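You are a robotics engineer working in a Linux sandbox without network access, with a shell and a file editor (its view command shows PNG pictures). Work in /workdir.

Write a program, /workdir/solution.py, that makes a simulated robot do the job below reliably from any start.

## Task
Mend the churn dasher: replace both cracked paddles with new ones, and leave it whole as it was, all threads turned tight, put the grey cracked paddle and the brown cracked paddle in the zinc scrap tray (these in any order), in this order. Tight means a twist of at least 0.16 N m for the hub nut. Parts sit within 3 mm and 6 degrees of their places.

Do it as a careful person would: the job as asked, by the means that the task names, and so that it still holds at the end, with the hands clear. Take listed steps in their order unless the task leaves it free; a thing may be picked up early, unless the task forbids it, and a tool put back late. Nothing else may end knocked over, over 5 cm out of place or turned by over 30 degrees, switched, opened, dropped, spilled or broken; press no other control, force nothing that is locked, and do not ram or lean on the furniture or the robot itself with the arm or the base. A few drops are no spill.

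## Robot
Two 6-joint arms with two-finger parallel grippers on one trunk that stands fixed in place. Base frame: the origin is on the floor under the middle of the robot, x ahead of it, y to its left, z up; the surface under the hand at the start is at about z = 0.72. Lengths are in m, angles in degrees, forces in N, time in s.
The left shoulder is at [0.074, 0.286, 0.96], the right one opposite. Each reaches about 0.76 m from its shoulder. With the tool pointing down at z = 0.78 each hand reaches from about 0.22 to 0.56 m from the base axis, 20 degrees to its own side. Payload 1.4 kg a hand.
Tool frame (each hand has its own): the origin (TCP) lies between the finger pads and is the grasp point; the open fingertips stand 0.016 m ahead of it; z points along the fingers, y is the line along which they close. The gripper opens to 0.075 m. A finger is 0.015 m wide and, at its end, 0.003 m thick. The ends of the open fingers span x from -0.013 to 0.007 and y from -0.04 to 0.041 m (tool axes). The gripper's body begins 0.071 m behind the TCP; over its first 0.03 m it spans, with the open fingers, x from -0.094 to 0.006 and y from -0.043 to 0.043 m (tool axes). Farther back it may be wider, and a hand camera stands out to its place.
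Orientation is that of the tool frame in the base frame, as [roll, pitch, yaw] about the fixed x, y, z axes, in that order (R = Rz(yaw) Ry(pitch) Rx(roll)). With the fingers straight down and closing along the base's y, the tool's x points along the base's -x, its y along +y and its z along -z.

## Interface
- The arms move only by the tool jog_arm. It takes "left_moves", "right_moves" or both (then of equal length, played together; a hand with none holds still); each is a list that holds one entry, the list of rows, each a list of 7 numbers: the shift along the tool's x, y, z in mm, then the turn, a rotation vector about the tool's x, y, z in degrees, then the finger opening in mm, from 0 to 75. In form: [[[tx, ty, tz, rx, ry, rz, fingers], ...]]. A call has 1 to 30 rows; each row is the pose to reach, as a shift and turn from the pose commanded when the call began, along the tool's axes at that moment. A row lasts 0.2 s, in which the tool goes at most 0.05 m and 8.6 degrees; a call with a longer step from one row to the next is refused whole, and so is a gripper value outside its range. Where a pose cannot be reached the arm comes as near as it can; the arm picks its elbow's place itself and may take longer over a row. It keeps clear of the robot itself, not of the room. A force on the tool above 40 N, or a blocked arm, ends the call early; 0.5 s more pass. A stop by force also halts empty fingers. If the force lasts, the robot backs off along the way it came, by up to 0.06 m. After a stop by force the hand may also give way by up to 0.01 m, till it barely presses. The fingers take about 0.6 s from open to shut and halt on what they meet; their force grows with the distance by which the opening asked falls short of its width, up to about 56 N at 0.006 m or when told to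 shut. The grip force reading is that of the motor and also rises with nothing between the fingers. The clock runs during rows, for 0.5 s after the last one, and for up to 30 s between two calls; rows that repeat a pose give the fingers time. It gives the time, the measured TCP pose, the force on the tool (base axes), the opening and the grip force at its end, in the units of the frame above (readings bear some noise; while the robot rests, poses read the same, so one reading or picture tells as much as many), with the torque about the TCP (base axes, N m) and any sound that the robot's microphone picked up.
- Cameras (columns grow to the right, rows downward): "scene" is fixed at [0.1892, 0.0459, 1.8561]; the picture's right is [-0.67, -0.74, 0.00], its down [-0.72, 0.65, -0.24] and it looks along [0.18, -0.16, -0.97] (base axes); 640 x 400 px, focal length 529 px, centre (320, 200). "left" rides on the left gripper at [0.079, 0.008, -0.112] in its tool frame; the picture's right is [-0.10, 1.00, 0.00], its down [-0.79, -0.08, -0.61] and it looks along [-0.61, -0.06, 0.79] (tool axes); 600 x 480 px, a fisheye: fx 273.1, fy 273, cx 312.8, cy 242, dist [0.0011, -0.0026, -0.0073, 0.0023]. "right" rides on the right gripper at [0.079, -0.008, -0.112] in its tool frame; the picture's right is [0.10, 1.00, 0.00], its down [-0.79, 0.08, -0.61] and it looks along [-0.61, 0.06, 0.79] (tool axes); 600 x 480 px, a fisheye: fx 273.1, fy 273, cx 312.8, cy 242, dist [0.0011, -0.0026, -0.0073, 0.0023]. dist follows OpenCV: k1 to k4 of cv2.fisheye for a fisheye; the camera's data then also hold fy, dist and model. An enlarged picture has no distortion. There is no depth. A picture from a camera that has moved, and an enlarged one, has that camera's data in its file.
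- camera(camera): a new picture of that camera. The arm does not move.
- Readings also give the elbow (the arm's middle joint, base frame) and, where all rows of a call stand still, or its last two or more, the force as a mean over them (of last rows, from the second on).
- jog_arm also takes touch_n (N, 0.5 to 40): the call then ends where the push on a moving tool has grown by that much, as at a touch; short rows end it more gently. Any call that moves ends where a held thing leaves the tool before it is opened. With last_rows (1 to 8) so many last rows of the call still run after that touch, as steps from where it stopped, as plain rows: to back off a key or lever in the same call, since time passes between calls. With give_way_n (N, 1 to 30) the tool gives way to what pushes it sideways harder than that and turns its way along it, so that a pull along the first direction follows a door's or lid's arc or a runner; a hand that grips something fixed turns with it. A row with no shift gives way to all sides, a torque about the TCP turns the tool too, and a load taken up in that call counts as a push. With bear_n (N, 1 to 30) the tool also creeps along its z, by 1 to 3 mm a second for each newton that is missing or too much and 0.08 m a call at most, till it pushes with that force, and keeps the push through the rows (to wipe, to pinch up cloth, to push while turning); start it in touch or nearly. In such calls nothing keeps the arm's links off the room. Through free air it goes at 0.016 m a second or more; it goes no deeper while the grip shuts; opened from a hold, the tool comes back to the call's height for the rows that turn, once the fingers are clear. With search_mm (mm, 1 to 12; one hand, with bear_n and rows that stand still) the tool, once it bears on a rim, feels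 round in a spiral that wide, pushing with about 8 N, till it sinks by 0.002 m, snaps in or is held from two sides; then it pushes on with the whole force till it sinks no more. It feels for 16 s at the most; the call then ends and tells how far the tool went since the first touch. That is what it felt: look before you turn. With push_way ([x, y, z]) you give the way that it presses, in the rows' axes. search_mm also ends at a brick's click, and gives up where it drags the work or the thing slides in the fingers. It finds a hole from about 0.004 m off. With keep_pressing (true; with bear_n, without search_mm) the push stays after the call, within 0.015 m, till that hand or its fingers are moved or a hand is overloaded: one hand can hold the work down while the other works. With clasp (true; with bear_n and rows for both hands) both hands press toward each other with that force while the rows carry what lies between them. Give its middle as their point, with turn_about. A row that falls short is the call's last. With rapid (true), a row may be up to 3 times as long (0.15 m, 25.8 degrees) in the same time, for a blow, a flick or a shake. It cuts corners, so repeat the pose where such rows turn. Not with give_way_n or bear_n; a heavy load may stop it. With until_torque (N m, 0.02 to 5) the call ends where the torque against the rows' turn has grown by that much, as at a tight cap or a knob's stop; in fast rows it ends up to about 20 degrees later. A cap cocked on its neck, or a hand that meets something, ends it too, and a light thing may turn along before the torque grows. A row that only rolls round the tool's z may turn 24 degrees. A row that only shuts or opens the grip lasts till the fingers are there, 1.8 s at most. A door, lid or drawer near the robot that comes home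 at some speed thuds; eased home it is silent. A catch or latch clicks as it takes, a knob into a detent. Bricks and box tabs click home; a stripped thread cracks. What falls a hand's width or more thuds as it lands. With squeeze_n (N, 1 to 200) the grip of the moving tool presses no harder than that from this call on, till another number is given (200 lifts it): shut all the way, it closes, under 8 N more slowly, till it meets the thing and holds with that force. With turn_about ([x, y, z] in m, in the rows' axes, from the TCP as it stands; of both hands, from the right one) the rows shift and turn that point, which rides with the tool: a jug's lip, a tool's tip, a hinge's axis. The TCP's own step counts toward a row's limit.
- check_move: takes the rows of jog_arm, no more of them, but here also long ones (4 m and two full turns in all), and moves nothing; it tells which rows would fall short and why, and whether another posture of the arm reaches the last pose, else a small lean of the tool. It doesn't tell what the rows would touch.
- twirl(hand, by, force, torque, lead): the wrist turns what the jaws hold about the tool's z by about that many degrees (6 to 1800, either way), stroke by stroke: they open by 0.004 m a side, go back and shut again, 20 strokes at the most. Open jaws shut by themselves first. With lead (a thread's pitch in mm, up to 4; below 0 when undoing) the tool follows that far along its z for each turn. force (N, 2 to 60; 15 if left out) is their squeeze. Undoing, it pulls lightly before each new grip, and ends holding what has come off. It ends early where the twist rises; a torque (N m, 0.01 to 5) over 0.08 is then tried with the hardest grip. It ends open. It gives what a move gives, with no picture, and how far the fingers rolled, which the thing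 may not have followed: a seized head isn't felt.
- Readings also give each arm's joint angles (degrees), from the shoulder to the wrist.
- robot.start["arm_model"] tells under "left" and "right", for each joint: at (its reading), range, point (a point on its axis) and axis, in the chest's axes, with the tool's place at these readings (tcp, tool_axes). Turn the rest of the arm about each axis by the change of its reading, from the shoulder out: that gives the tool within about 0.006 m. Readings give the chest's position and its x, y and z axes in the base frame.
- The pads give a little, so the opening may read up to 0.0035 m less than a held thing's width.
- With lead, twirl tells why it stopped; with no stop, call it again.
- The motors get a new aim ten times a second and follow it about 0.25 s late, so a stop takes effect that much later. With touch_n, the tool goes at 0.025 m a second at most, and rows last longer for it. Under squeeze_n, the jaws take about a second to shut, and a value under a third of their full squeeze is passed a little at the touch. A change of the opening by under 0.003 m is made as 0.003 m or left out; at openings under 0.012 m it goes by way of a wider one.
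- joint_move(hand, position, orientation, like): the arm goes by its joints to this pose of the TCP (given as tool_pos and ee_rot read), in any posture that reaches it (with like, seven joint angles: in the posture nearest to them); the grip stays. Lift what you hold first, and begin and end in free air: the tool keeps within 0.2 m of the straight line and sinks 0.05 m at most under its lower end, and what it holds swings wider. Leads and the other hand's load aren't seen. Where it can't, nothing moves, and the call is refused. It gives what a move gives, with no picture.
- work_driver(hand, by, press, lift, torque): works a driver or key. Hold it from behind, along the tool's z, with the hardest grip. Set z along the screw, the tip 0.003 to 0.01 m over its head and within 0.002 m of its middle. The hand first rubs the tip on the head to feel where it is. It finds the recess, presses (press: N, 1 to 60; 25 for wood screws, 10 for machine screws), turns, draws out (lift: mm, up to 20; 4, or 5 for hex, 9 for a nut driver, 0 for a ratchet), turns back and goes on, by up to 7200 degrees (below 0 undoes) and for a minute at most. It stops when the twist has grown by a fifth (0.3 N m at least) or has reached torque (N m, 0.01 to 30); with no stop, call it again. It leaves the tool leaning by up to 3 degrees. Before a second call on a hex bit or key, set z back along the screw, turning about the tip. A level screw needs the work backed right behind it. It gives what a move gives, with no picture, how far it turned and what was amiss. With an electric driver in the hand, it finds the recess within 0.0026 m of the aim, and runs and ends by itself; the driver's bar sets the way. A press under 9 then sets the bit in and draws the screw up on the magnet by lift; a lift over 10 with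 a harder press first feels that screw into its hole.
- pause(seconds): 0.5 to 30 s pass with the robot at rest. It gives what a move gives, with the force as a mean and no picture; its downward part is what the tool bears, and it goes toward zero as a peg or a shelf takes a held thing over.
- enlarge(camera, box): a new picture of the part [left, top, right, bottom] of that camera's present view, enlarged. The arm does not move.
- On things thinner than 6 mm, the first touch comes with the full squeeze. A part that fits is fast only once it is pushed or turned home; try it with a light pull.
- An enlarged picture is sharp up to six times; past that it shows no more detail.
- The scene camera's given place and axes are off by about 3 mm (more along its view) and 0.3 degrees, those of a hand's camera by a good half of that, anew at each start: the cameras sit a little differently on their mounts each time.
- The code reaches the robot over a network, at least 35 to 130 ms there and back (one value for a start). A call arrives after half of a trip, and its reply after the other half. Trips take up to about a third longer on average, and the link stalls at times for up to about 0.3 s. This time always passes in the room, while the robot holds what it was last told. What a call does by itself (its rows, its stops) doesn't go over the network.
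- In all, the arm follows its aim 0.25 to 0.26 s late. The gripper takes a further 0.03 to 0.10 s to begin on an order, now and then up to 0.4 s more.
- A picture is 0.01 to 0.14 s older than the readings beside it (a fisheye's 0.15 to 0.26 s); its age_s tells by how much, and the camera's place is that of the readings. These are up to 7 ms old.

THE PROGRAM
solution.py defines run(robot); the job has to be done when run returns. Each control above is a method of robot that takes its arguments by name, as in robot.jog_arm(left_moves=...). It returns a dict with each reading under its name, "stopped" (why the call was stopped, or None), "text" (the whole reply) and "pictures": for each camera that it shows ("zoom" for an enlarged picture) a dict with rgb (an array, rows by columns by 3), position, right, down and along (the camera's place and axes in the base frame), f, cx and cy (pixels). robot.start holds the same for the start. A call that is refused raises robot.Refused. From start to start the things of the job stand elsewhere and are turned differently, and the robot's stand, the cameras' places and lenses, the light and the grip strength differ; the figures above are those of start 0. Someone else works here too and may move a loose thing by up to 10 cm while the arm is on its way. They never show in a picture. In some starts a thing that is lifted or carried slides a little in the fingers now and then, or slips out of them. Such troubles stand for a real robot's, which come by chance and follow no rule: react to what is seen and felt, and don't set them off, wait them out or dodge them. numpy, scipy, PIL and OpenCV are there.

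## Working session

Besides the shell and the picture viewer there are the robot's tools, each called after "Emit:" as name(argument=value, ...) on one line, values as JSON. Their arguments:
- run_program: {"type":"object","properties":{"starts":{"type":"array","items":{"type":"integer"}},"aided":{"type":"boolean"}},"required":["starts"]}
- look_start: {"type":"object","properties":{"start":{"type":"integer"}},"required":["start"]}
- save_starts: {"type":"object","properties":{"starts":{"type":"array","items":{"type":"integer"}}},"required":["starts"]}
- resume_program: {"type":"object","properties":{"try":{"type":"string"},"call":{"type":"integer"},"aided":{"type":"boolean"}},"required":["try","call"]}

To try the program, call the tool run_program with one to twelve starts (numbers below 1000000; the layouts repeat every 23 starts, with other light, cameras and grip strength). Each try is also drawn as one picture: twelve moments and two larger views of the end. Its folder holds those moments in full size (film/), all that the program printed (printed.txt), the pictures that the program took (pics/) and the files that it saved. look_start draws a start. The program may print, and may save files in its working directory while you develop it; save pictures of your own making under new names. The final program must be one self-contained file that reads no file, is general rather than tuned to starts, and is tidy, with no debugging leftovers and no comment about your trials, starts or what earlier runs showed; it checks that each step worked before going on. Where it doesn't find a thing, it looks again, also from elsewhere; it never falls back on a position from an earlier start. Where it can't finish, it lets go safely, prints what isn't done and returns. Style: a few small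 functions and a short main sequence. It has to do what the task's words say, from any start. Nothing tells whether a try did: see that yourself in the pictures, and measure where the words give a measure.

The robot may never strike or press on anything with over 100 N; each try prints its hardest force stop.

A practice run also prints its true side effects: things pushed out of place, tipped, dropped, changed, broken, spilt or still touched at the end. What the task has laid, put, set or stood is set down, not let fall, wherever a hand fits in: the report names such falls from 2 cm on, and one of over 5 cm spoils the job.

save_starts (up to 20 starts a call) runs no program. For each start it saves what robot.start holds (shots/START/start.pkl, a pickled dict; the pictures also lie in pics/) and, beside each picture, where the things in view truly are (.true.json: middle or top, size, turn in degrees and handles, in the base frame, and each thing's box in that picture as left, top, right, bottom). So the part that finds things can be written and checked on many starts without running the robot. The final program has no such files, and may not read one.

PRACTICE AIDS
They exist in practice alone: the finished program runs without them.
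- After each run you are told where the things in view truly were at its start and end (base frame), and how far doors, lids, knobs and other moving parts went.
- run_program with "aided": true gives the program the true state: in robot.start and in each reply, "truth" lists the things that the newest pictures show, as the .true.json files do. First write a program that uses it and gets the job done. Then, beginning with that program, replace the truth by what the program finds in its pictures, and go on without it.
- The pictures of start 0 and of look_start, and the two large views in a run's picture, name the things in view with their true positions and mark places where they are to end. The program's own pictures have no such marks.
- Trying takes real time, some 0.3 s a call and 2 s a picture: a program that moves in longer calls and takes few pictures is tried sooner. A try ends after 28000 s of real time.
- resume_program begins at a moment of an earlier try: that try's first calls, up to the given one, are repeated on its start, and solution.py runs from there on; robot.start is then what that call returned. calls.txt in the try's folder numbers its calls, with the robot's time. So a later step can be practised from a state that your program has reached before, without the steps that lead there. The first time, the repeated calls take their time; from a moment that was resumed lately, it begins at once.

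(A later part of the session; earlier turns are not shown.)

```bash
cd /workdir/dev; cat p3_arm.py p4_job.py
```

```text
# ---------------------------------------------------------------- arms

SIDES = ("right", "left")
UPPER_ARM, FOREARM, WRIST, TOOL = 0.264, 0.2522, 0.0741, np.array([0.044, 0.0, 0.166])
LIMITS = np.array([(-140, 140), (-88, 118), (14, 161), (-74, 102), (-88, 88), (-118, 118)])
# for each joint: its play, the lead that its friction takes, and how fast that lead builds up
BACKLASH = np.array([0.18, 0.04, 0.02, 0.04, 0.08, 0.07])
FRICTION = np.array([0.43, 0.85, 0.65, 0.46, 0.58, 0.47])
ONSET = np.array([8, 10, 6, 1.5, 5, 2.5])
# balls (x, y, z, radius) that stand for a finger, the rest of the hand and the forearm
FINGER_BALLS = np.array([(x, thickness / 2, z, thickness / 2) for z, back, thickness in [
    (0.004, -0.008, 0.004), (-0.005, -0.014, 0.0055), (-0.014, -0.02, 0.007), (-0.024, -0.03, 0.0105),
    (-0.034, -0.04, 0.014), (-0.046, -0.0575, 0.017), (-0.058, -0.075, 0.02)]
    for x in (0.005 - thickness / 2, back)])
HAND_BALLS = np.array(
    [(x, y, -0.076, 0.006) for x in (-0.09, -0.044, 0.002) for y in (-0.04, 0.04)]
    + [(-0.044, 0, -0.12, 0.055), (-0.044, 0, -0.175, 0.05), (0.035, 0, -0.13, 0.018), (0.082, 0, -0.12, 0.03)])
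FOREARM_BALLS = np.array([(0, 0, 0, 0.055), (0, 0, -0.07, 0.05)])
FINGER = solid([(0.007, -0.0005, 0.017), (-0.003, -0.0005, 0.017), (0.007, 0.004, 0.017),
                (0.008, -0.0005, -0.07), (0.008, 0.02, -0.06), (-0.08, 0, -0.07), (-0.08, 0.012, -0.07)])
Sight = namedtuple("Sight", "anchor joints seen covariance")


def hand_balls(opening):
    finger = FINGER_BALLS + (0, opening / 2000, 0, 0)
    return np.r_[finger, finger * (1, -1, 1, 1), HAND_BALLS]


def hover(hand):
    """The pose from which a hand sees what it is about to grasp, or has let go."""
    return shift(z=0.04) @ hand @ shift(z=-0.02)


def forearm_pose(joints):
    """The pose of the forearm's end in the shoulder's frame."""
    yaw, shoulder, elbow = np.moveaxis(joints, -1, 0)[:3]
    upper_arm = turn("z", yaw) @ shift(0.02) @ turn("y", shoulder) @ shift(z=UPPER_ARM)
    return upper_arm @ turn("y", elbow) @ shift(z=FOREARM)


def tool_pose(joints):
    wrist, side, roll = np.moveaxis(joints, -1, 0)[3:]
    return forearm_pose(joints) @ turn("y", wrist) @ shift(z=WRIST) @ turn("x", side) @ turn("z", roll) @ shift(*TOOL)


def joint_angles(pose):
    """The inverse of tool_pose."""
    x, y, z = np.moveaxis(pose[..., :3, 3] - pose[..., :3, :3] @ TOOL, -1, 0)
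    yaw = np.arctan2(y, x)
    axes = turn("z", -np.degrees(yaw)) @ pose
    pitch = np.arctan2(axes[..., 0, 2], axes[..., 2, 2]) % (2 * np.pi)
    out, up = np.hypot(x, y) - 0.02 - WRIST * np.sin(pitch), z - WRIST * np.cos(pitch)
    cos = (out ** 2 + up ** 2 - UPPER_ARM ** 2 - FOREARM ** 2) / (2 * UPPER_ARM * FOREARM)
    elbow = np.arccos(cos.clip(-1, 1))
    shoulder = np.arctan2(out, up) - np.arctan2(FOREARM * np.sin(elbow), UPPER_ARM + FOREARM * cos)
    return np.degrees(np.stack([
        yaw, shoulder, elbow, pitch - shoulder - elbow, -np.arcsin(axes[..., 1, 2].clip(-1, 1)),
        np.arctan2(axes[..., 1, 0], axes[..., 1, 1])], -1))


def tool_slopes(joints):
    """The tool's motion in its own frame for each joint's turn and each motion of the shoulder."""
    back = inv(tool_pose(joints))
    return np.c_[to_vector(back @ tool_pose(joints + np.degrees(1e-4) * np.eye(6))).T / 1e-4, adjoint(back)]


def paced(path, rows):
    """Samples a path of joint angles whose pieces take so many rows each, easing in and out."""
    along = np.r_[0, np.cumsum(rows + 1e-6)]
    parts = np.linspace(0, 1, int(1.3 * along[-1]) + 2)[1:]
    parts = (parts - 0.3 * np.sin(2 * np.pi * parts) / (2 * np.pi)) * along[-1]
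    return np.transpose([np.interp(parts, along, column) for column in path.T])


class Arm:
    """One arm. Its poses are true ones: readings corrected by the calibration."""

    def __init__(self, robot, side, state, adrift):
        self.robot, self.side, self.state = robot, side, state
        self.adrift = adrift  # the sides whose commanded pose is known only roughly, as both are after a stop
        sign = 1 if side == "left" else -1
        self.lens = robot.start["pictures"][side]
        self.given_shoulder = self.shoulder = shift(0.06, 0.3 * sign, 0.96)
        self.given_mount = self.mount = inv(self.read()) @ picture_pose(self.lens)
        self.offsets, self.sights = np.zeros(6), []
        self.home = hand_pose((0.24, 0.5 * sign, 0.98), 180 + 30 * sign, 0)
        self.command, self.bias = self.motors, np.zeros(6)  # bias: what the joints lag by even in free air
        self.opening, self.holds, self.still = 75, None, True

    def reading(self, name):
        return np.array(self.state[f"{self.side}_{name}"], float)

    def read(self):
        pose = shift(*self.reading("tool_pos"))
        pose[:3, :3] = Rotation.from_euler("xyz", self.reading("ee_rot"), degrees=True).as_matrix()
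        return pose

    @property
    def motors(self):
        return joint_angles(inv(self.given_shoulder) @ self.read())

    @property
    def joints(self):
        motors = self.motors
        return motors - (0.7 * (self.command - self.bias - motors)).clip(-BACKLASH, BACKLASH)

    @property
    def pose(self):
        return self.forward(self.joints)

    def forward(self, joints):
        return self.shoulder @ tool_pose(joints + self.offsets)

    def inverse(self, pose):
        return joint_angles(inv(self.shoulder) @ pose) - self.offsets

    def margin(self, pose):
        """How far the joints stay from their limits; below 0 the pose is out of reach."""
        low, high = LIMITS[:, 0] - self.offsets.clip(None, 0), LIMITS[:, 1] - self.offsets.clip(0)
        joints = self.inverse(pose)
        return np.minimum(joints - low, high - joints).min(-1)

    def bearing(self, point):
        """The heading from a point toward this arm's shoulder."""
        x, y = self.shoulder[:2, 3] - point[:2]
        return np.degrees(np.arctan2(y, x))

    def calibrate(self, anchor, seen, covariance):
        """Refits the joints' offsets, the shoulder and the camera's mount to all sights of standing things."""
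        self.sights.append(Sight(anchor, self.joints, seen, covariance))
        anchors = list(dict.fromkeys(id(sight.anchor) for sight in self.sights))
        deviations = np.r_[np.radians([0.7, 0.8, 0.8, 3, 2.5, 4]), 0.012, 0.007, 0.005, np.radians([0.4, 0.6, 0.1]),
                           [0.0015] * 3, np.radians([0.25] * 3), [0.05, 0.05, 0.3] * len(anchors)]
        tip = np.zeros((3, len(deviations)))  # the readings are best in the middle of the work space
        tip[:, :12] = tool_slopes(joint_angles(hand_pose((0.36, 0, -0.16), 180, 0)))[:3] / 0.002
        stiffness, sag = np.diag(deviations ** -2.0) + tip.T @ tip, np.zeros(len(deviations))
        sag[[1, 10]] = np.radians([1.1, -1])  # the upper arm droops, which a tilt of the shoulder offsets
        values = sag
        for _ in range(3):
            information, pull = stiffness.copy(), stiffness @ (sag - values)
            for sight in self.sights:
                in_tool = self.given_mount @ to_pose(values[12:18]) @ sight.seen
                joints, first = sight.joints + np.degrees(values[:6]), 18 + 3 * anchors.index(id(sight.anchor))
                x, y, yaw = values[first:first + 3]
                slopes = np.zeros((6, len(values)))
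                slopes[:, :18] = np.c_[adjoint(inv(in_tool)) @ tool_slopes(joints), adjoint(inv(sight.seen))]
                slopes[[0, 1, 5], range(first, first + 3)] = -1
                pose = self.given_shoulder @ to_pose(values[6:12]) @ tool_pose(joints) @ in_tool
                gap = to_vector(inv(pose) @ sight.anchor @ to_pose((x, y, 0, 0, 0, yaw)))
                weighted = slopes.T @ inv(sight.covariance + seen_from(inv(in_tool), spread(0.0006, 0.25)))
                information, pull = information + weighted @ slopes, pull + weighted @ gap
            values = values + solve(information, pull)
        self.offsets, self.shoulder = np.degrees(values[:6]), self.given_shoulder @ to_pose(values[6:12])
        self.mount = self.given_mount @ to_pose(values[12:18])

    def view(self, points, cover):
        """An enlarged picture from the hand's camera that shows these points."""
        if not self.still:
            self.state.update(self.robot.pause(seconds=0.5))
            self.still = True
        pose = self.pose @ self.mount
        rays = moved(inv(pose), points)
        off_axis = norm(rays[:, :2], axis=1)[:, None] + 1e-9
        angles = np.arctan2(off_axis, rays[:, 2:]).clip(0, 0.8)
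        pixels = rays[:, :2] / off_axis * angles * self.lens["f"] + (self.lens["cx"], self.lens["cy"])
        picture = enlarged(self.robot, self.side, pixels)
        finger = put(shift(y=self.reading("opening") / 2), FINGER)
        fingers = join(finger, put(np.diag([1.0, -1, 1, 1]), finger))
        return View(picture, pose, join(put(self.pose, fingers), *cover))

    def note(self, reply, aim):
        """Takes in the reply to a move; tells whether the move was stopped or fell short."""
        self.state.update(reply)
        stopped = reply["stopped"] or "out of reach" in reply["text"]
        self.command, self.still = self.motors + self.bias if stopped else aim, False
        self.adrift.update(SIDES if stopped else ())
        return stopped

    def play(self, aims, opening=None, **options):
        """Commands these joint angles, a row each; tells whether the move ended early."""
        if opening not in (None, self.opening):
            self.opening, aims = opening, np.r_[[self.command], aims]
        for first in range(0, len(aims), 30):
            steps = to_vector(inv(tool_pose(self.command)) @ tool_pose(aims[first:first + 30]))
            rows = [step + [self.opening] for step in (steps * np.repeat([1e3, 180 / np.pi], 3)).tolist()]
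            reply = self.robot.jog_arm(**{f"{self.side}_moves": [rows]}, **options)
            stopped = self.note(reply, aims[first + len(rows) - 1])
            if self.holds and self.reading("opening") < self.holds - 0.004:
                self.holds = None
                raise Trouble(f"a part slipped out of the {self.side} hand")
            if stopped:
                return True
        return False

    def follow(self, joints, opening=None, **options):
        """Runs through these joint angles, a row each, leading each joint by what its friction takes."""
        leads = [(self.command - self.bias - self.joints).clip(-FRICTION, FRICTION)]
        for step in np.diff(joints, axis=0, prepend=[self.joints]):
            leads.append((leads[-1] + ONSET * step).clip(-FRICTION, FRICTION))
        return self.play(joints + self.bias + leads[1:], opening, **options)

    def learn(self, pose):
        """Takes note of how far a move through free air has ended from its aim."""
        if self.side not in self.adrift and alike(self.pose, pose, 0.008, 5):
            self.bias = (self.bias + (0.4 * (self.inverse(pose) - self.joints)).clip(-0.3, 0.3)).clip(-1, 1)

    def push(self, pose, speed=0.06, **options):
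        """Aims straight at a pose, whatever the hand bears against."""
        if self.margin(pose) < -2:
            raise Trouble(f"the {self.side} arm cannot reach {pose[:3, 3].round(3)}")
        start = self.pose
        way, (distance, angle) = to_vector(inv(start) @ pose), apart(start, pose)
        path = self.inverse(start @ [to_pose(part * way) for part in np.linspace(0, 1, 21)])
        rows = (abs(np.diff(path, axis=0)).max(1) / (80 * speed)).clip(max(distance / (0.2 * speed), angle / 4) / 20)
        return self.follow(paced(path, rows), **options)

    def move(self, pose, speed=0.06, within=0.003, tries=2):
        """Goes straight to a pose and makes up for what the soft joints leave."""
        for _ in range(tries):
            if self.push(pose, speed):
                raise Trouble(f"the {self.side} hand met something")
            self.learn(pose)
            if alike(self.pose, pose, within, 1000 * within):
                return

    def descend(self, pose):
        """Lowers the hand to a pose in stages; tells whether it got there."""
        for stage in shift(z=[0.036, 0.018, 0]) @ pose:
            self.move(stage, within=0.002)
            if self.pose[2, 3] > stage[2, 3] + 0.006:
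                return False
        return True

    def sweep(self, path, opening=None, pace=15, **options):
        """Runs along a finely sampled path of joint angles, each joint by `pace` a row at most."""
        poses = self.forward(path)
        distances, angles = apart(poses[:-1], poses[1:])
        rows = np.max([distances / 0.04, angles / 22, (abs(np.diff(path, axis=0)) / pace).max(1)], axis=0)
        return self.follow(paced(path, rows), opening, rapid=True, **options)

    def back_off(self):
        """Draws the hand straight up and then back, as far as it reaches."""
        for ways in shift(z=[0.03, 0.02, 0.01]) @ self.pose, hover(self.pose)[None]:
            for way in ways[self.margin(ways) > 0][:1]:
                self.push(way, 0.08)

    def fingers(self, opening):
        """Sets the fingers and gives the opening that they reach."""
        self.holds, self.opening = None, opening
        self.play(self.command[None])
        return self.reading("opening")

    def go_home(self):
        """Sends the arm home by its joints, after which the commanded pose is known."""
        angles = Rotation.from_matrix(self.home[:3, :3]).as_euler("xyz", degrees=True)
        reply = self.robot.joint_move(hand=self.side, position=self.home[:3, 3].tolist(),
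                                      orientation=angles.tolist(), like=self.reading("joint angles").tolist())
        self.adrift.discard(self.side)
        self.note(reply, joint_angles(inv(self.given_shoulder) @ self.home))


# ---------------------------------------------------------------- the bench

LIKELY, SURE = 0.33, 0.45  # scores of a fit


class Thing:
    """Something of a kind. Its place is relative to its base: another thing, a hand or None."""

    def __init__(self, name, kind, place=None, base=None):
        self.name, self.kind, self.place, self.base = name, kind, place, base
        self.anchor, self.grasp, self.lost = None, None, place is None

    @property
    def pose(self):
        return self.base.pose @ self.place if self.base else self.place

    def attach(self, base, pose):
        self.base, self.place, self.lost = base, inv(base.pose) @ pose if base else pose, False

    def balls(self, pose=np.eye(4), scale=1):
        """Points on its first box, as balls without a radius."""
        middle, half = self.kind.boxes[0]
        steps = np.linspace(-scale, scale, 5)
        points = np.array(list(product(steps, (-scale, scale), steps))) * half
        return np.c_[moved(pose @ middle, points), np.zeros(len(points))]


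def heading(pose):
    return np.degrees(np.arctan2(pose[1, 0], pose[0, 0]))


def level(kind, pose):
    """The nearest pose in which a thing of this kind rests on the table."""
    stance = kind.stances[np.argmax(kind.stances[:, 2, :3] @ pose[2, :3])]
    return shift(*pose[:2, 3], TABLE) @ turn("z", heading(pose @ inv(stance))) @ stance


def upright(pose, shifts, degrees):
    """The covariance of a pose that is unsure by this much along and about the base's axes."""
    return seen_from(inv(pose) @ shift(*pose[:3, 3]), spread(shifts, degrees))


def extent(shape, pose, reach):
    """Points that span a shape and the table around it."""
    around = grid((-reach, reach), (-reach, reach), 0) @ pose
    return moved(around, shape.marks[::5, 0]).reshape(-1, 3)


def clearance(poses, balls, obstacles, furniture=False):
    """How far these balls stay from the obstacles, and from the table and the robot's body, for each pose."""
    points = moved(poses, balls[:, :3]).astype(np.float32)
    x, z = points[..., 0], points[..., 2]
    gaps = np.minimum(z - TABLE, (z - 0.92).clip(x - 0.173, x - 0.13)) if furniture else np.ones_like(x)
    for thing in obstacles:
        for pose, half in thing.kind.boxes:
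            local = abs(moved(inv(thing.pose @ pose).astype(np.float32), points))
            outside = np.maximum(local[..., 0] - half[0], local[..., 1] - half[1])
            gaps = np.minimum(gaps, np.maximum(outside, local[..., 2] - half[2]))
    return (gaps - balls[:, 3]).min(-1)


def arm_clearance(arm, hands, balls, obstacles):
    forearms = arm.shoulder @ forearm_pose(arm.inverse(hands) + arm.offsets)
    return np.minimum(clearance(hands, balls, obstacles, True), clearance(forearms, FOREARM_BALLS, obstacles))


class Bench:
    """What stands on the table, and how to see it and to move among it."""

    def __init__(self, robot):
        self.robot, state, self.adrift = robot, dict(robot.start), set(SIDES)
        self.arms = [Arm(robot, side, state, self.adrift) for side in SIDES]
        self.hub, self.rest = Thing("dasher", HUB), Thing("paddle rest", REST)
        self.tray, self.nut = Thing("scrap tray", TRAY), Thing("hub nut", NUT, NUT_SEAT, self.hub)
        self.fitted = [Thing("paddle", PADDLE, slot, self.hub) for slot in HUB_SLOTS]
        self.new = [Thing("new paddle", PADDLE, slot, self.rest) for slot in REST_SLOTS]
        self.things = [self.hub, self.tray, self.rest, self.nut, *self.fitted, *self.new]
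        self.cracked, self.slots = [], []
        self.setbacks = []  # for each failed attempt, the poses of the hands

    def parts(self, base):
        return [thing for thing in self.things if thing.base is base and not thing.lost]

    def others(self, *skip):
        return [thing for thing in self.things if thing not in skip and thing.base not in skip
                and not thing.lost and not getattr(thing.base, "lost", False)]

    def shape(self, thing):
        """A thing together with its parts; what lies loose in the tray only hides it."""
        parts = [put(part.place, part.kind.shape) for part in self.parts(thing)]
        return join(thing.kind.shape, *(map(blank, parts) if thing is self.tray else parts))

    def cover(self, thing):
        return [put(other.pose, blank(other.kind.shape)) for other in self.others(thing)]

    def balls(self, arm, opening):
        return np.concatenate([hand_balls(opening)] + [part.balls(part.place) for part in self.parts(arm)])

    def withdraw(self, arms):
        for arm in arms:
            if not alike(arm.pose, arm.home, 0.04, 20):
                self.swing(arm, arm.home)
            if arm.side in self.adrift:
                arm.go_home()

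    def swing(self, arm, pose, opening=None):
        """Takes a hand to a pose on the lowest arc that keeps clear."""
        balls = self.balls(arm, max(opening or 0, 1000 * arm.reading("opening")))
        start, goal, parts = arm.joints, arm.inverse(pose), np.linspace(0, 1, 60)
        arch, across = 1 - (2 * parts - 1) ** 4, parts ** 2 * (3 - 2 * parts)
        tips, lifts = np.array(list(product(range(0, 45, 6), (0, 0.03, 0.06, 0.1)))).T
        tipped = start + np.outer(across, goal - start) - np.outer(tips, arch)[..., None] * np.eye(6)[1]
        poses = shift(z=np.outer(lifts, arch)) @ arm.forward(tipped)
        paths, gaps = arm.inverse(poses), arm_clearance(arm, poses, balls, self.others(arm))
        unfit = (arm.margin(poses[:, 3:-3]).min(1) < 4) | (abs(paths - tipped).max((1, 2)) > 40)
        risks = ((1 - gaps / 0.035).clip(0) ** 3 + 20 * (1 - gaps / 0.009).clip(0)).sum(1)
        if arm.sweep(paths[np.argmin(risks + tips / 40 + 5 * lifts + 1e6 * unfit)], opening):
            raise Trouble(f"the {arm.side} arm met something")
        arm.learn(pose)

    def travel(self, arm, pose, opening=None):
        """Takes a hand to a pose, with the other arm out of the way."""
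        if arm.margin(pose) < 0:
            raise Trouble(f"the {arm.side} arm cannot reach {pose[:3, 3].round(3)}")
        self.withdraw(other for other in self.arms if other is not arm or arm.side in self.adrift)
        self.swing(arm, pose, opening)

    def overlook(self, arm, point, side=0):
        """Brings a hand's camera over a point, turned by `side` from the arm's own direction."""
        side += 20 * np.sin(2.4 * len(self.setbacks))  # after a setback it looks from elsewhere
        for back, lean in product((0, 0.05, 0.1, 0.2), (15, 25, 35, 50, 0)):
            pose = hand_pose(point, arm.bearing(point) + side, lean) @ shift(z=-back)
            if arm.margin(pose) > 7 and arm_clearance(arm, pose, self.balls(arm, 75), self.others(arm)) > 0.025:
                return self.travel(arm, pose, None if arm.holds else 75)
        raise Trouble(f"the {arm.side} hand cannot get a view of {point.round(3)}")

    def look(self, arm, thing, reach=0.02):
        """Finds a thing near where it is thought to be and gives the view; else the thing is lost."""
        shape, pose, middle = self.shape(thing), thing.pose, shift(*thing.pose[:3, 3])
        standing, doubt = thing in (self.hub, self.rest), [0] if arm.sights else [0, -4, 4, -8, 8]
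        tilts = arm.pose @ turn("x", doubt)[:, None, None] @ turn("y", doubt)[:, None] @ inv(arm.pose)
        guesses = tilts @ middle @ turn("z", (0, -8, 8)) @ inv(middle) @ pose
        view = arm.view(extent(shape, pose, reach), self.cover(thing))
        prior = seen_from(inv(pose) @ arm.pose, spread(0.0015, 0.7) if arm.sights else spread(0.004, 3.5))
        prior += upright(pose, (reach / 2, reach / 2, 0.001), (0.5, 0.5, 5))
        fit = view.locate(shape, guesses.reshape(-1, 4, 4), prior, reach)
        if fit.score < (SURE if standing else LIKELY):
            thing.lost = True
            raise Trouble(f"the {thing.name} is not where it was")
        seen = inv(view.pose) @ fit.pose
        if standing:
            if thing.anchor is None or len(arm.sights) > 2 and not alike(pose, fit.pose, 0.01, 5):
                thing.anchor = level(thing.kind, fit.pose)
            arm.calibrate(thing.anchor, seen, fit.covariance)
        view.pose = arm.pose @ arm.mount
        if thing.base is not self.hub:
            thing.attach(thing.base, view.pose @ seen)
        return view

    def gauge(self, arm, part, seat):
        """Measures how far a part stands above its seat on the hub."""
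        shape, pose = part.kind.shape, self.hub.pose @ seat
        view = arm.view(np.r_[extent(shape, pose, 0), extent(shape, shift(z=0.02) @ pose, 0)], self.cover(part))
        prior = spread((0.0007, 0.0007, 0.015), 1)
        fit = best(view.fit(shape, start, pose, prior) for start in pose @ shift(z=np.arange(0, 0.02, 0.0027)))
        if fit.score < 0.25:
            part.lost = True
            raise Trouble(f"the {part.name} is not on the dasher")
        height = (inv(pose) @ fit.pose)[2, 3]
        part.base, part.place = self.hub, shift(z=max(height, 0)) @ seat
        return height

    def inspect(self, arm, part):
        """Measures how a held part lies between the fingers, where it may have slid down and swung."""
        view = arm.view(extent(part.kind.shape, part.pose, 0.005), [])
        shape, pose = part.kind.shape, part.pose
        prior = seen_from(inv(part.place), spread((0.004, 0.0015, 0.004), (1, 7, 1))) + upright(pose, 0.007 * UP, 0)
        swung = arm.pose @ turn("y", np.arange(-15, 16, 3)) @ part.place
        slid = (shift(z=np.arange(-0.018, 0.007, 0.003))[:, None] @ swung).reshape(-1, 4, 4)
        starts = [pose, arm.pose @ inv(part.grasp.pose), *view.search(shape, slid, 0.01, 10)]
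        fits = [view.fit(shape, start, pose, prior) for start in starts]
        fits += [view.fit(shape, start, pose, prior) for start in view.ranges(pose) @ best(fits).pose]
        fit = best(fits) if best(fits).score > fits[0].score + 0.04 else fits[0]
        if fit.score > LIKELY:
            part.attach(arm, fit.pose)

    def from_above(self, points, cover):
        """An enlarged picture from the scene camera that shows these points."""
        lens = self.robot.start["pictures"]["scene"]
        rays = moved(inv(picture_pose(lens)), points)
        picture = enlarged(self.robot, "scene", rays[:, :2] / rays[:, 2:] * lens["f"] + (lens["cx"], lens["cy"]))
        return View(picture, picture_pose(picture), join(FINGER, *cover))

    def outlooks(self, thing):
        """Ever more ways to view the table, with the places in each where a lost thing may be."""
        last = (shift(0.45) if thing.place is None else thing.pose)[:2, 3].clip((0.28, -0.45), (0.56, 0.45))
        spots = sorted(product((0.32, 0.52), (-0.4, -0.2, 0, 0.2, 0.4)), key=lambda spot: norm(spot - last))
        for k, ((x, y), side) in enumerate([(last, 0), (last, 50), (last, -50)] + [(spot, 0) for spot in spots]):
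            if k == (1 if thing.kind.grasps else 0):
                self.withdraw(self.arms)
                yield self.from_above, np.arange(0.29, 0.75, 0.11), np.arange(-0.55, 0.6, 0.11)
            arm = self.arms[int(y > 0)]
            self.overlook(arm, np.array([x, y, TABLE + 0.2]), side)
            yield arm.view, *np.add.outer((x, y), np.linspace(-0.16, 0.16, 5))

    def find(self, thing):
        """Searches the table for a thing, and checks the likeliest places in enlarged pictures."""
        kind, shape = thing.kind, self.shape(thing)
        half = 180 / sum(kind.twins[:, 2, 2] > 0)
        yaws = np.arange(-half, half, 10) + (0 if thing.place is None else heading(thing.pose))

        def settle(view, places, reach, keep, *starts):
            view.wary = True
            fits = [view.fit(shape, start, start, upright(start, (0.01, 0.01, 0.003), (1.5, 1.5, 8)))
                    for start in [*starts, *view.search(shape, places, reach, keep)]]
            gaps = [clearance(fit.pose, thing.balls(scale=0.7), self.others(thing)) for fit in fits]
            return sorted((fit for fit, gap in zip(fits, gaps) if gap > -0.004), key=lambda fit: -fit.score)

        for camera, xs, ys in self.outlooks(thing):
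            places = shift(z=TABLE) @ grid(xs, ys, yaws, kind.stances)
            wide = camera(places[:, :3, 3], self.cover(thing))
            for guess in settle(wide, places, 0.55 * (xs[1] - xs[0]), 8)[:3]:
                close = camera(extent(shape, guess.pose, 0.02), self.cover(thing))
                turned = shift(z=TABLE) @ grid(*guess.pose[:2, 3], yaws, kind.stances)
                fits = settle(close, turned, 0.025, 4, guess.pose)
                if fits and fits[0].score > SURE:
                    thing.anchor = None
                    return thing.attach(None, level(kind, fits[0].pose))
        raise Trouble(f"the {thing.name} is nowhere to be seen")
```

```bash
cd /workdir/dev; cat p5_do.py
```

```text
# ---------------------------------------------------------------- planning grasps

Leg = namedtuple("Leg", "arm grasp twin goals worth last")


def rise(bench, part, base):
    """How far a part has to be raised to come free of a base."""
    return 0.11 if base is bench.hub and part.kind is PADDLE else 0.05


def ease(bench, arm, part, grasp, poses, lift):
    """How comfortably, from 0 to 1, a hand can take or leave a part at these poses; less where it has failed."""
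    hands = poses @ grasp.pose
    result = (arm.margin(hands) - 7) / 15
    for way in (lambda hand: shift(z=lift) @ hand, hover):
        some = result > 0
        result[some] = np.minimum(result[some], (arm.margin(way(hands[some])) - 5) / 10)
    balls, obstacles = hand_balls(grasp.opening), bench.others(part)
    for way, least in (hands, 0), (hover(hands), 0.009):
        some = result > 0
        result[some] = np.minimum(result[some], (arm_clearance(arm, way[some], balls, obstacles) - least) / 0.008)
    result = result.clip(0, 1) * (1 - grasp.cost)
    for setback in bench.setbacks:
        result[alike(hands, setback[arm], 0.075, 15)] *= 0.4
    return result


def free_spots(bench, part, aside):
    """Poses on the table with room around them, and how good each is."""
    spots = shift(z=TABLE) @ grid(np.arange(0.27, 0.6, 0.035), np.arange(-0.455, 0.46, 0.035),
                                  np.arange(0, 360, 30), part.kind.stances[:3])
    room = clearance(spots, part.balls()[::2], bench.others(part))
    worth = ((room - 0.025) / 0.05).clip(0, 1)
    if aside:
        worth *= (0.3 + 2.5 * abs(spots[:, 1, 3])).clip(0, 1)
    return spots[worth > 0], worth[worth > 0]


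def plan(bench, part, base, goals, worth, aside=False):
    """The first leg of the best way to one of the goals; each further grasp quarters a way's value."""
    holds = list(product(bench.arms, part.kind.grasps))
    if part.base in bench.arms:
        firsts = [(part.base, part.grasp._replace(pose=inv(part.place)), np.eye(4), 1)]
    else:
        twins, lift = part.kind.twins, rise(bench, part, part.base)
        eases = [ease(bench, arm, part, grasp, part.pose @ twins, lift) for arm, grasp in holds]
        firsts = [(*hold, twins[each.argmax()], each.max()) for hold, each in zip(holds, eases) if each.any()]
    lift, leg, value = rise(bench, part, base), None, 0
    for depth in range(4):
        values = [first * (ease(bench, arm, part, grasp, goals, lift) * worth).max(initial=0)
                  for arm, grasp, _, first in firsts]
        if max(values, default=0) / 4 ** depth > value and (depth or not aside):
            leg, value = Leg(*firsts[np.argmax(values)][:3], goals, worth, depth == 0), max(values) / 4 ** depth
        if value > 0.1 / 4 ** depth:
            break
        onward = [(ease(bench, arm, part, grasp, goals, lift) * worth).max(initial=0) for arm, grasp in holds]
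        goals, worth = free_spots(bench, part, aside)
        lift = rise(bench, part, None)
        worth = worth * np.max([then * ease(bench, arm, part, grasp, goals, lift)
                                for (arm, grasp), then in zip(holds, onward) if then > 0] or [0], axis=0)
        goals, worth = goals[worth > 0], worth[worth > 0]
    if not leg:
        raise Trouble(f"no hand can move the {part.name} to its place")
    return leg


def choose(bench, part, leg, base):
    """The goal that suits the way the part is held best, a near one before a far one."""
    grasp = leg.grasp._replace(pose=inv(part.place))
    values = ease(bench, leg.arm, part, grasp, leg.goals, rise(bench, part, base)) * leg.worth
    distances, angles = apart(part.pose, leg.goals)
    if values.max() <= 0:
        raise Trouble(f"the {part.name} is held the wrong way")
    return leg.goals[np.argmax(values / (1 + distances + angles / 900))]


# ---------------------------------------------------------------- moving parts

def confirm(bench, arm, thing):
    """Looks at a thing and at what carries it; whichever is not there counts as lost."""
    if thing.base and thing.base is not bench.tray:
        confirm(bench, arm, thing.base)
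    bench.look(arm, thing, 0.005 if thing.base in (bench.hub, bench.rest) else 0.02)


def take(arm, part, pose, grasp):
    """Notes that a part is held: the fingers have centred it, but it may lie off within their plane."""
    slip = to_vector(inv(arm.pose) @ pose @ grasp.pose) * (1, 0, 1, 0, 1, 0)
    part.attach(arm, arm.pose @ to_pose(slip) @ inv(grasp.pose))
    part.grasp, arm.holds = grasp, arm.reading("opening")


def release(arm, part, base):
    part.attach(base, part.pose)
    arm.push(arm.pose)
    arm.fingers(part.grasp.opening)
    arm.back_off()


def pick(bench, part, leg):
    arm, grasp, base, before = leg.arm, leg.grasp, part.base, part.pose
    bench.travel(arm, hover(before @ leg.twin @ grasp.pose), grasp.opening)
    confirm(bench, arm, part)
    if not alike(before, part.pose, 0.012, 12):
        raise Trouble(f"the {part.name} has been moved")
    pose = part.pose @ leg.twin
    if not arm.descend(pose @ grasp.pose) or abs(arm.fingers(0) - grasp.width) > 0.005:
        arm.fingers(grasp.opening)
        arm.back_off()
        raise Trouble(f"the fingers missed the {part.name}")
    take(arm, part, pose, grasp)
    if arm.push(shift(z=rise(bench, part, base)) @ arm.pose):
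        release(arm, part, base)
        raise Trouble(f"the {part.name} does not come free")
    bench.inspect(arm, part)


def set_down(bench, part, leg, base):
    """Puts a held part on the table or into the tray."""
    arm, goal = leg.arm, choose(bench, part, leg, base)
    bench.travel(arm, shift(z=rise(bench, part, base)) @ goal @ inv(part.place))
    bench.inspect(arm, part)
    if base:
        place = inv(base.pose) @ goal
        confirm(bench, arm, base)
        goal = level(base.kind, base.pose) @ place
    arm.move(shift(z=0.03 if base else 0.012) @ goal @ inv(part.place), tries=1)
    arm.push(shift(z=-0.007) @ goal @ inv(part.place), 0.04)
    if (part.pose - goal)[2, 3] > 0.018:
        arm.back_off()
        raise Trouble(f"the {part.name} does not go down")
    release(arm, part, base)
    part.attach(base, shift(*(part.pose - goal)[:2, 3]) @ goal)
    confirm(bench, arm, part)


def set_aside(bench, part):
    set_down(bench, part, Leg(part.base, part.grasp, None, *free_spots(bench, part, False), False), None)


def enter(arm, part, mouth, depth):
    """Dabs a part onto a mouth, each time where that is likeliest to be, till it has sunk in."""
    hand, steps = mouth @ inv(part.place), np.linspace(-0.004, 0.004, 17)
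    spots = np.array(list(product(steps, steps)))
    odds = np.exp(-(norm(spots, axis=1) / 0.0025) ** 2)
    for _ in range(16):
        spot = spots[odds.argmax()]
        arm.move(shift(*spot, 0.005) @ hand, 0.03, 0.0012)
        arm.push(shift(*spot, -0.008) @ hand, 0.03)
        *spot, height = (part.pose - mouth)[:3, 3]
        if height < -0.004:
            arm.push(shift(*spot, -depth - 0.007) @ hand, 0.04)
            if (part.pose - mouth)[2, 3] < 0.003 - depth:
                return True
        odds *= 1 - 0.85 * np.exp(-(norm(spots - spot, axis=1) / 0.0012) ** 2)
    return False


def press_home(arm, part, home):
    """Pushes a held part down, ever harder; tells whether it has come near its home."""
    for extra in 0.005, 0.012, 0.02:
        height = (part.pose - home)[2, 3]
        if height > 0.002:
            arm.push(shift(z=-height - extra) @ arm.pose, touch_n=10 + 600 * extra)
    return (part.pose - home)[2, 3] < 0.012


def mate(bench, part, leg):
    """Lowers a held part into its slot or onto the stud; tells whether it has gone home."""
    arm, hub = leg.arm, bench.hub
    seat = inv(hub.pose) @ choose(bench, part, leg, hub)
    mouth, home = (0.0903, 0) if part.kind is PADDLE else (STUD_TOP - HUB_TOP, THREAD)
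    bench.travel(arm, hub.pose @ shift(z=mouth + 0.02) @ seat @ inv(part.place))
    confirm(bench, arm, hub)
    bench.inspect(arm, part)
    top, bottom = hub.pose @ shift(z=[mouth, home]) @ seat
    if not (enter(arm, part, top, min(mouth - home, 0.013)) and press_home(arm, part, bottom)):
        arm.push(shift(z=(top - part.pose)[2, 3] + 0.03) @ arm.pose)
        set_aside(bench, part)
        raise Trouble(f"the {part.name} does not go in")
    release(arm, part, hub)
    part.place = shift(z=home) @ seat
    confirm(bench, arm, hub)
    return bench.gauge(arm, part, seat) < home + 0.002


def advance(bench, part, base, goals, worth=1, aside=False):
    """Moves a part one grasp nearer to its goals; tells whether it has arrived, or stands aside."""
    leg = plan(bench, part, base, goals, worth, aside)
    if part.base not in bench.arms:
        pick(bench, part, leg)
    if leg.last and base is bench.hub:
        return mate(bench, part, leg)
    set_down(bench, part, leg, base if leg.last else None)
    return leg.last or aside


# ---------------------------------------------------------------- the nut

def stroke_path(bench):
    """The arm, grasp and poses for a long anticlockwise stroke on the nut, and what it gains."""
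    seat = bench.hub.pose @ NUT_SEAT
    for lean, half, arm in product(range(12, 45, 6), range(90, 40, -5), bench.arms):
        yaws = arm.bearing(seat[:3, 3]) - heading(seat) + np.linspace(-half, half, 21)
        hands = seat @ turn("z", yaws) @ nut_grasp(lean)
        if arm.margin(shift(z=[[0], [0.02]]) @ hands).min() > 16:
            return arm, NUT.grasps[0]._replace(pose=nut_grasp(lean)), hands, half / 180 * NUT_PITCH
    raise Trouble("no hand can turn the nut")


def reach_nut(bench):
    """Brings open fingers around the nut in the middle of a stroke; gives the nut's height."""
    arm, _, hands, _ = stroke_path(bench)
    bench.travel(arm, hover(hands[10]), 60)
    confirm(bench, arm, bench.hub)
    height = bench.gauge(arm, bench.nut, NUT_SEAT)
    if not arm.descend(shift(z=height) @ stroke_path(bench)[2][10]):
        arm.back_off()
        raise Trouble("the fingers missed the nut")
    return height


def stroke(arm, hands, height, lift, pace=22, **options):
    """Turns the open hand back to the first pose, grips the nut there and turns it through the others."""
    back = hands[abs(arm.inverse(hands)[:, 5] - arm.joints[5]).argmin()::-1]
    arch = 0.006 * np.sin(np.linspace(0, np.pi, len(back)))
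    stopped = arm.sweep(arm.inverse(shift(z=height + arch) @ back), 60, (8, 8, 8, 8, 8, 22))
    if not stopped:
        if apart(arm.pose, shift(z=height) @ hands[0])[0] > 0.004:
            arm.move(shift(z=height) @ hands[0], tries=1)
        start, heights = arm.pose[2, 3], height + lift * np.linspace(0, 2, len(hands)).clip(0, 1)
        stopped = arm.sweep(arm.inverse(shift(z=heights) @ hands), 27, (8, 8, 8, 8, 8, pace), **options)
    if abs(arm.reading("opening") - 0.0305) > 0.002:
        arm.fingers(75)
        arm.back_off()
        raise Trouble("the fingers lost the nut")
    return arm.pose[2, 3] - start, stopped


def unscrew(bench):
    """Undoes the nut, pulling lightly on the upper half of the thread, and lifts it off the stud."""
    height = reach_nut(bench)
    arm, grasp, hands, gain = stroke_path(bench)
    for _ in range(int(1.6 * THREAD / gain)):
        risen, _ = stroke(arm, hands, height, 0.011 if height > THREAD / 2 else gain)
        if risen > 0.0055:
            arm.fingers(0)
            take(arm, bench.nut, arm.pose @ inv(grasp.pose), grasp)
            arm.push(shift(z=0.035) @ hands[-1])
            return bench.inspect(arm, bench.nut)
        height = min(THREAD, height + gain)
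    raise Trouble("the nut does not come off")


def tighten(bench):
    """Runs the nut down and tightens it, reading the twist against that of the free-running nut."""
    height, twists = reach_nut(bench), []
    arm, _, hands, gain = stroke_path(bench)
    for _ in range(int(1.8 * THREAD / gain)):
        if stroke(arm, hands[::-1], max(height, 0), -0.003, 22 if height > 0.0005 else 12, until_torque=0.25)[1]:
            break
        height -= 0.85 * gain
        twists.append(arm.reading("ft_torque")[2])
    arm.fingers(60)
    arm.back_off()
    if reach_nut(bench) > 0.0012:
        return False
    arm.fingers(0)
    pose, axis, wanted = arm.pose, shift(*bench.hub.pose[:2, 3]), np.median(twists or [0.15]) + 0.32
    for angle in range(5, 60, 3):
        if arm.reading("ft_torque")[2] < wanted:
            arm.push(axis @ turn("z", -angle) @ inv(axis) @ pose)
    tight = arm.reading("ft_torque")[2] >= wanted
    arm.fingers(60)
    arm.back_off()
    return tight


# ---------------------------------------------------------------- the steps

def study(bench, thing):
    """Looks at the dasher or the rest from several sides, which calibrates the arm beside it."""
    arm, views = bench.arms[int(thing.pose[1, 3] > 0)], []
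    top = moved(thing.pose, bench.shape(thing).marks[:, 0])[:, 2].max()
    for side in 0, -50, 50:
        bench.overlook(arm, np.r_[thing.pose[:2, 3], top + 0.05], side)
        views.append((bench.look(arm, thing, 0.03), thing.pose))
    return views


def top_colour(views, slot):
    """The colour of a fitted paddle's top edge, on a log scale."""
    top = shift(np.linspace(-0.012, 0.028, 21), 0, 0.045)
    return np.mean([np.median(view.colours(hub @ slot @ top), axis=0) for view, hub in views], axis=0)


def crack_depth(views, slot):
    """How much darker than the wood beside it a fitted paddle is between its holes, in the squarest view."""
    eyes = np.array([(inv(hub @ slot) @ view.pose)[:3, 3] for view, hub in views])
    squarest = np.argmax(abs(eyes[:, 1]) / norm(eyes, axis=1))
    view, hub = views[squarest]
    heights = np.add.outer((-0.0125, 0.0125, 0.0375), np.linspace(-0.003, 0.003, 5)).reshape(-1, 1)
    face = shift(np.linspace(-0.0015, 0.0205, 45), 0.0045 * np.sign(eyes[squarest, 1]), heights)
    light = view.colours(hub @ slot @ face).mean(2)
    beside = np.minimum(np.median(light[:, :10], axis=1), np.median(light[:, -10:], axis=1))
    return np.median(beside - light[:, 10:-10].min(1))


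def pick_out_cracked(bench):
    """Tells the cracked paddles by their cracks and their dull colour; the grey one is the bluer."""
    views = study(bench, bench.hub)
    red, green, blue = np.transpose([top_colour(views, slot) for slot in HUB_SLOTS])
    wear = np.array([crack_depth(views, slot) for slot in HUB_SLOTS]) + 0.5 * (red - 3 * green + 2 * blue)
    order = np.argsort(-wear)
    if wear[order[1]] - wear[order[2]] < 0.06 / (1 + len(bench.setbacks)):
        raise Trouble("the cracked paddles look like the sound ones")
    grey, brown = sorted(order[:2], key=lambda k: red[k] - blue[k])
    bench.cracked, bench.slots = [bench.fitted[grey], bench.fitted[brown]], HUB_SLOTS[[grey, brown]]
    bench.fitted[grey].name, bench.fitted[brown].name = "grey paddle", "brown paddle"
    return True


def check_new(bench):
    return study(bench, bench.rest)


def nut_goals(bench):
    return bench.hub.pose @ NUT_SEAT @ NUT.twins


def lies_in_tray(bench, paddle):
    place = inv(bench.tray.pose) @ paddle.pose
    return paddle.base not in bench.arms and (abs(place[:3, 3]) < (0.07, 0.045, 0.032)).all()


def tray_goals(bench, paddle):
    """Poses for a paddle flat in the tray: best so that both lie on its floor, at worst on the other paddle."""
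    places = TRAY_FLOOR @ grid(np.linspace(-0.048, 0.048, 17), np.linspace(-0.016, 0.016, 5),
                               np.arange(0, 360, 15), PADDLE.stances[1:3])
    outlines = moved(places, paddle.balls()[:, :3])[..., :2]
    worth = ((((0.093, 0.068) - abs(outlines).max(1)).min(1) - 0.004) / 0.008).clip(0, 1)
    goals, spans, worth = bench.tray.pose @ places[worth > 0], outlines[worth > 0, :, 0], worth[worth > 0]
    there = [other for other in bench.cracked if other is not paddle and lies_in_tray(bench, other)]
    if there:
        onto = clearance(goals, paddle.balls(), there) < 0.005
        squarely = apart(goals, there[0].pose)[0] < 0.02
        goals, worth = shift(z=0.013 * onto) @ goals, worth * np.where(onto, 0.04 * squarely, 1)
    else:
        second = worth * np.max([ease(bench, arm, paddle, grasp, goals, rise(bench, paddle, bench.tray))
                                 for arm, grasp in product(bench.arms, PADDLE.grasps)], axis=0)
        gaps = spans.min(1) - spans.max(1)[:, None]
        room = ((np.maximum(gaps, gaps.T) - 0.006) / 0.014).clip(0, 1)
        worth = worth * (0.1 + 2 * (room * second).max(1)).clip(0, 1)
    return goals[worth > 0], worth[worth > 0]


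def take_off_nut(bench):
    if bench.nut.base is bench.hub:
        unscrew(bench)
    return not bench.nut.base or advance(bench, bench.nut, bench.hub, nut_goals(bench), aside=True)


def take_out(bench, k):
    paddle = bench.cracked[k]
    return not paddle.base or advance(bench, paddle, bench.tray, *tray_goals(bench, paddle), aside=True)


def fit_new(bench, k):
    return advance(bench, bench.new[k], bench.hub, bench.hub.pose @ bench.slots[k:k + 1])


def screw_on_nut(bench):
    on_stud = bench.nut.base is bench.hub and bench.nut.place[2, 3] < HUB_TOP + THREAD + 0.002
    return (on_stud or advance(bench, bench.nut, bench.hub, nut_goals(bench))) and tighten(bench)


def scrap(bench, k):
    paddle = bench.cracked[k]
    if not lies_in_tray(bench, paddle):
        advance(bench, paddle, bench.tray, *tray_goals(bench, paddle))
    return lies_in_tray(bench, paddle)


def persist(bench, step, *args):
    """Repeats a step until it reports that it is done, finding again whatever gets lost."""
    reason = "its check keeps failing"
    for _ in range(12):
        try:
            for thing in bench.things:
                if thing.base in bench.arms and not thing.base.holds:
                    thing.attach(None, thing.pose)
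                    thing.lost = True
                if thing.lost:
                    bench.find(thing)
            if step(bench, *args):
                return
        except (Trouble, bench.robot.Refused) as trouble:
            reason = trouble
            bench.setbacks.append({arm: arm.pose for arm in bench.arms})
            bench.adrift.update(SIDES)
    raise Trouble(reason)


def clear_away(bench):
    """Sets down whatever is still held and takes the hands out of the way."""
    for part in [part for arm in bench.arms if arm.holds for part in bench.parts(arm)]:
        set_aside(bench, part)
    bench.withdraw(bench.arms)


STEPS = [
    ("find the new paddles", check_new),
    ("find the cracked paddles", pick_out_cracked),
    ("take off the hub nut", take_off_nut),
    ("take out the grey paddle", take_out, 0),
    ("take out the brown paddle", take_out, 1),
    ("fit the first new paddle", fit_new, 0),
    ("fit the second new paddle", fit_new, 1),
    ("tighten the hub nut", screw_on_nut),
    ("put the brown paddle in the tray", scrap, 1),
    ("put the grey paddle in the tray", scrap, 0),
]


def run(robot):
    bench, steps = Bench(robot), list(STEPS)
    try:
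        for arm in bench.arms:
            arm.go_home()
        while steps:
            persist(bench, *steps[0][1:])
            steps.pop(0)
        print("The dasher is mended and the cracked paddles lie in the tray.")
    except (Trouble, robot.Refused) as trouble:
        print(f"Stopped, as {trouble}. Not done:", "; ".join(step[0] for step in steps))
    try:
        clear_away(bench)
    except (Trouble, robot.Refused) as trouble:
        print(f"The hands may not be clear, as {trouble}.")
```

```bash
cd /workdir/dev; cat rpall.sh lg.sh rec.py; ls -la ../runs/022_*/log.txt; ps aux | grep -v grep | grep -E 'rp|python' | head
```

```text
#!/bin/sh
cd /workdir/runs; ls -d $1_start* | sed 's/$/\//' | OMP_NUM_THREADS=1 xargs -P2 -I{} python3 /workdir/dev/rp.py {} $2 > /dev/null
#!/bin/sh
# lg.sh RUN from to : log lines between call numbers
awk -v a=$2 -v b=$3 '{ if ($1 ~ /^[0-9]+$/) n=$1; if (n>=a && n<=b) print }' /workdir/runs/$1/log.txt | sed -e 's/ cpu [0-9.]*//' -e 's/ mount (.*//' -e 's/TRUE-EST/T-E/' -e 's/  */ /g' -e 's/stopped in row/STOP/' | cut -c1-${4:-215}


import pickle as _pk, traceback as _tb
MAX_TROUBLES, MAX_TIME, STOP_AT = 8, 1300, None
class _Abort(Exception): pass
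def _strip(r):
    r = dict(r)
    if r.get('pictures'): r['pictures'] = {n: dict(p, rgb=p['rgb'].shape) for n, p in r['pictures'].items()}
    return r
class _Rec:
    def __init__(s, robot):
        s._r, s.start, s.Refused, s.log, s.t, s.troubles = robot, robot.start, robot.Refused, [('start', {}, _strip(robot.start))], 0, 0
    def __getattr__(s, name):
        def call(**k):
            if s.t > MAX_TIME or s.troubles > MAX_TROUBLES or (STOP_AT and len(s.log) > STOP_AT): raise _Abort()
            try: r = getattr(s._r, name)(**k)
            except s.Refused as e:
                s.log.append((name, k, str(e))); print('REFUSED', str(e)[:200]); s.troubles += 1; raise
            s.log.append((name, k, _strip(r))); s.t = r.get('time_s', s.t)
            return r
        return call
_run = run
def run(robot):
    rec = _Rec(robot)
    def note(self, *a):
        Exception.__init__(self, *a); rec.troubles += 1; print('!', len(rec.log), round(rec.t), *a)
    Trouble.__init__ = note
    try: _run(rec)
    except _Abort: print('aborted')
    except Exception: print(_tb.format_exc()[-600:])
    print('calls', len(rec.log), 't', rec.t)
    _pk.dump(rec.log, open('rec.pkl', 'wb'))
-rw-r--r-- 1 agent agent 51294 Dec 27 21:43 ../runs/022_start206/log.txt
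-rw-r--r-- 1 agent agent 45938 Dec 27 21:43 ../runs/022_start209/log.txt
-rw-r--r-- 1 agent agent 43715 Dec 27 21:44 ../runs/022_start210/log.txt
-rw-r--r-- 1 agent agent 57080 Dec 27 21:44 ../runs/022_start211/log.txt
-rw-r--r-- 1 agent agent 43830 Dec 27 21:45 ../runs/022_start212/log.txt
-rw-r--r-- 1 agent agent 46612 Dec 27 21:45 ../runs/022_start213/log.txt
-rw-r--r-- 1 agent agent 49691 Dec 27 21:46 ../runs/022_start214/log.txt
-rw-r--r-- 1 agent agent 45958 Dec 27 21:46 ../runs/022_start215/log.txt
-rw-r--r-- 1 agent agent 50355 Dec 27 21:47 ../runs/022_start216/log.txt
-rw-r--r-- 1 agent agent 43302 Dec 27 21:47 ../runs/022_start217/log.txt
-rw-r--r-- 1 agent agent 51069 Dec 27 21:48 ../runs/022_start218/log.txt
-rw-r--r-- 1 agent agent 46809 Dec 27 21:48 ../runs/022_start51/log.txt
root        64  0.0  0.0      0     0 ?        I<   10:13   0:00 [kworker/R-kstrp]
```

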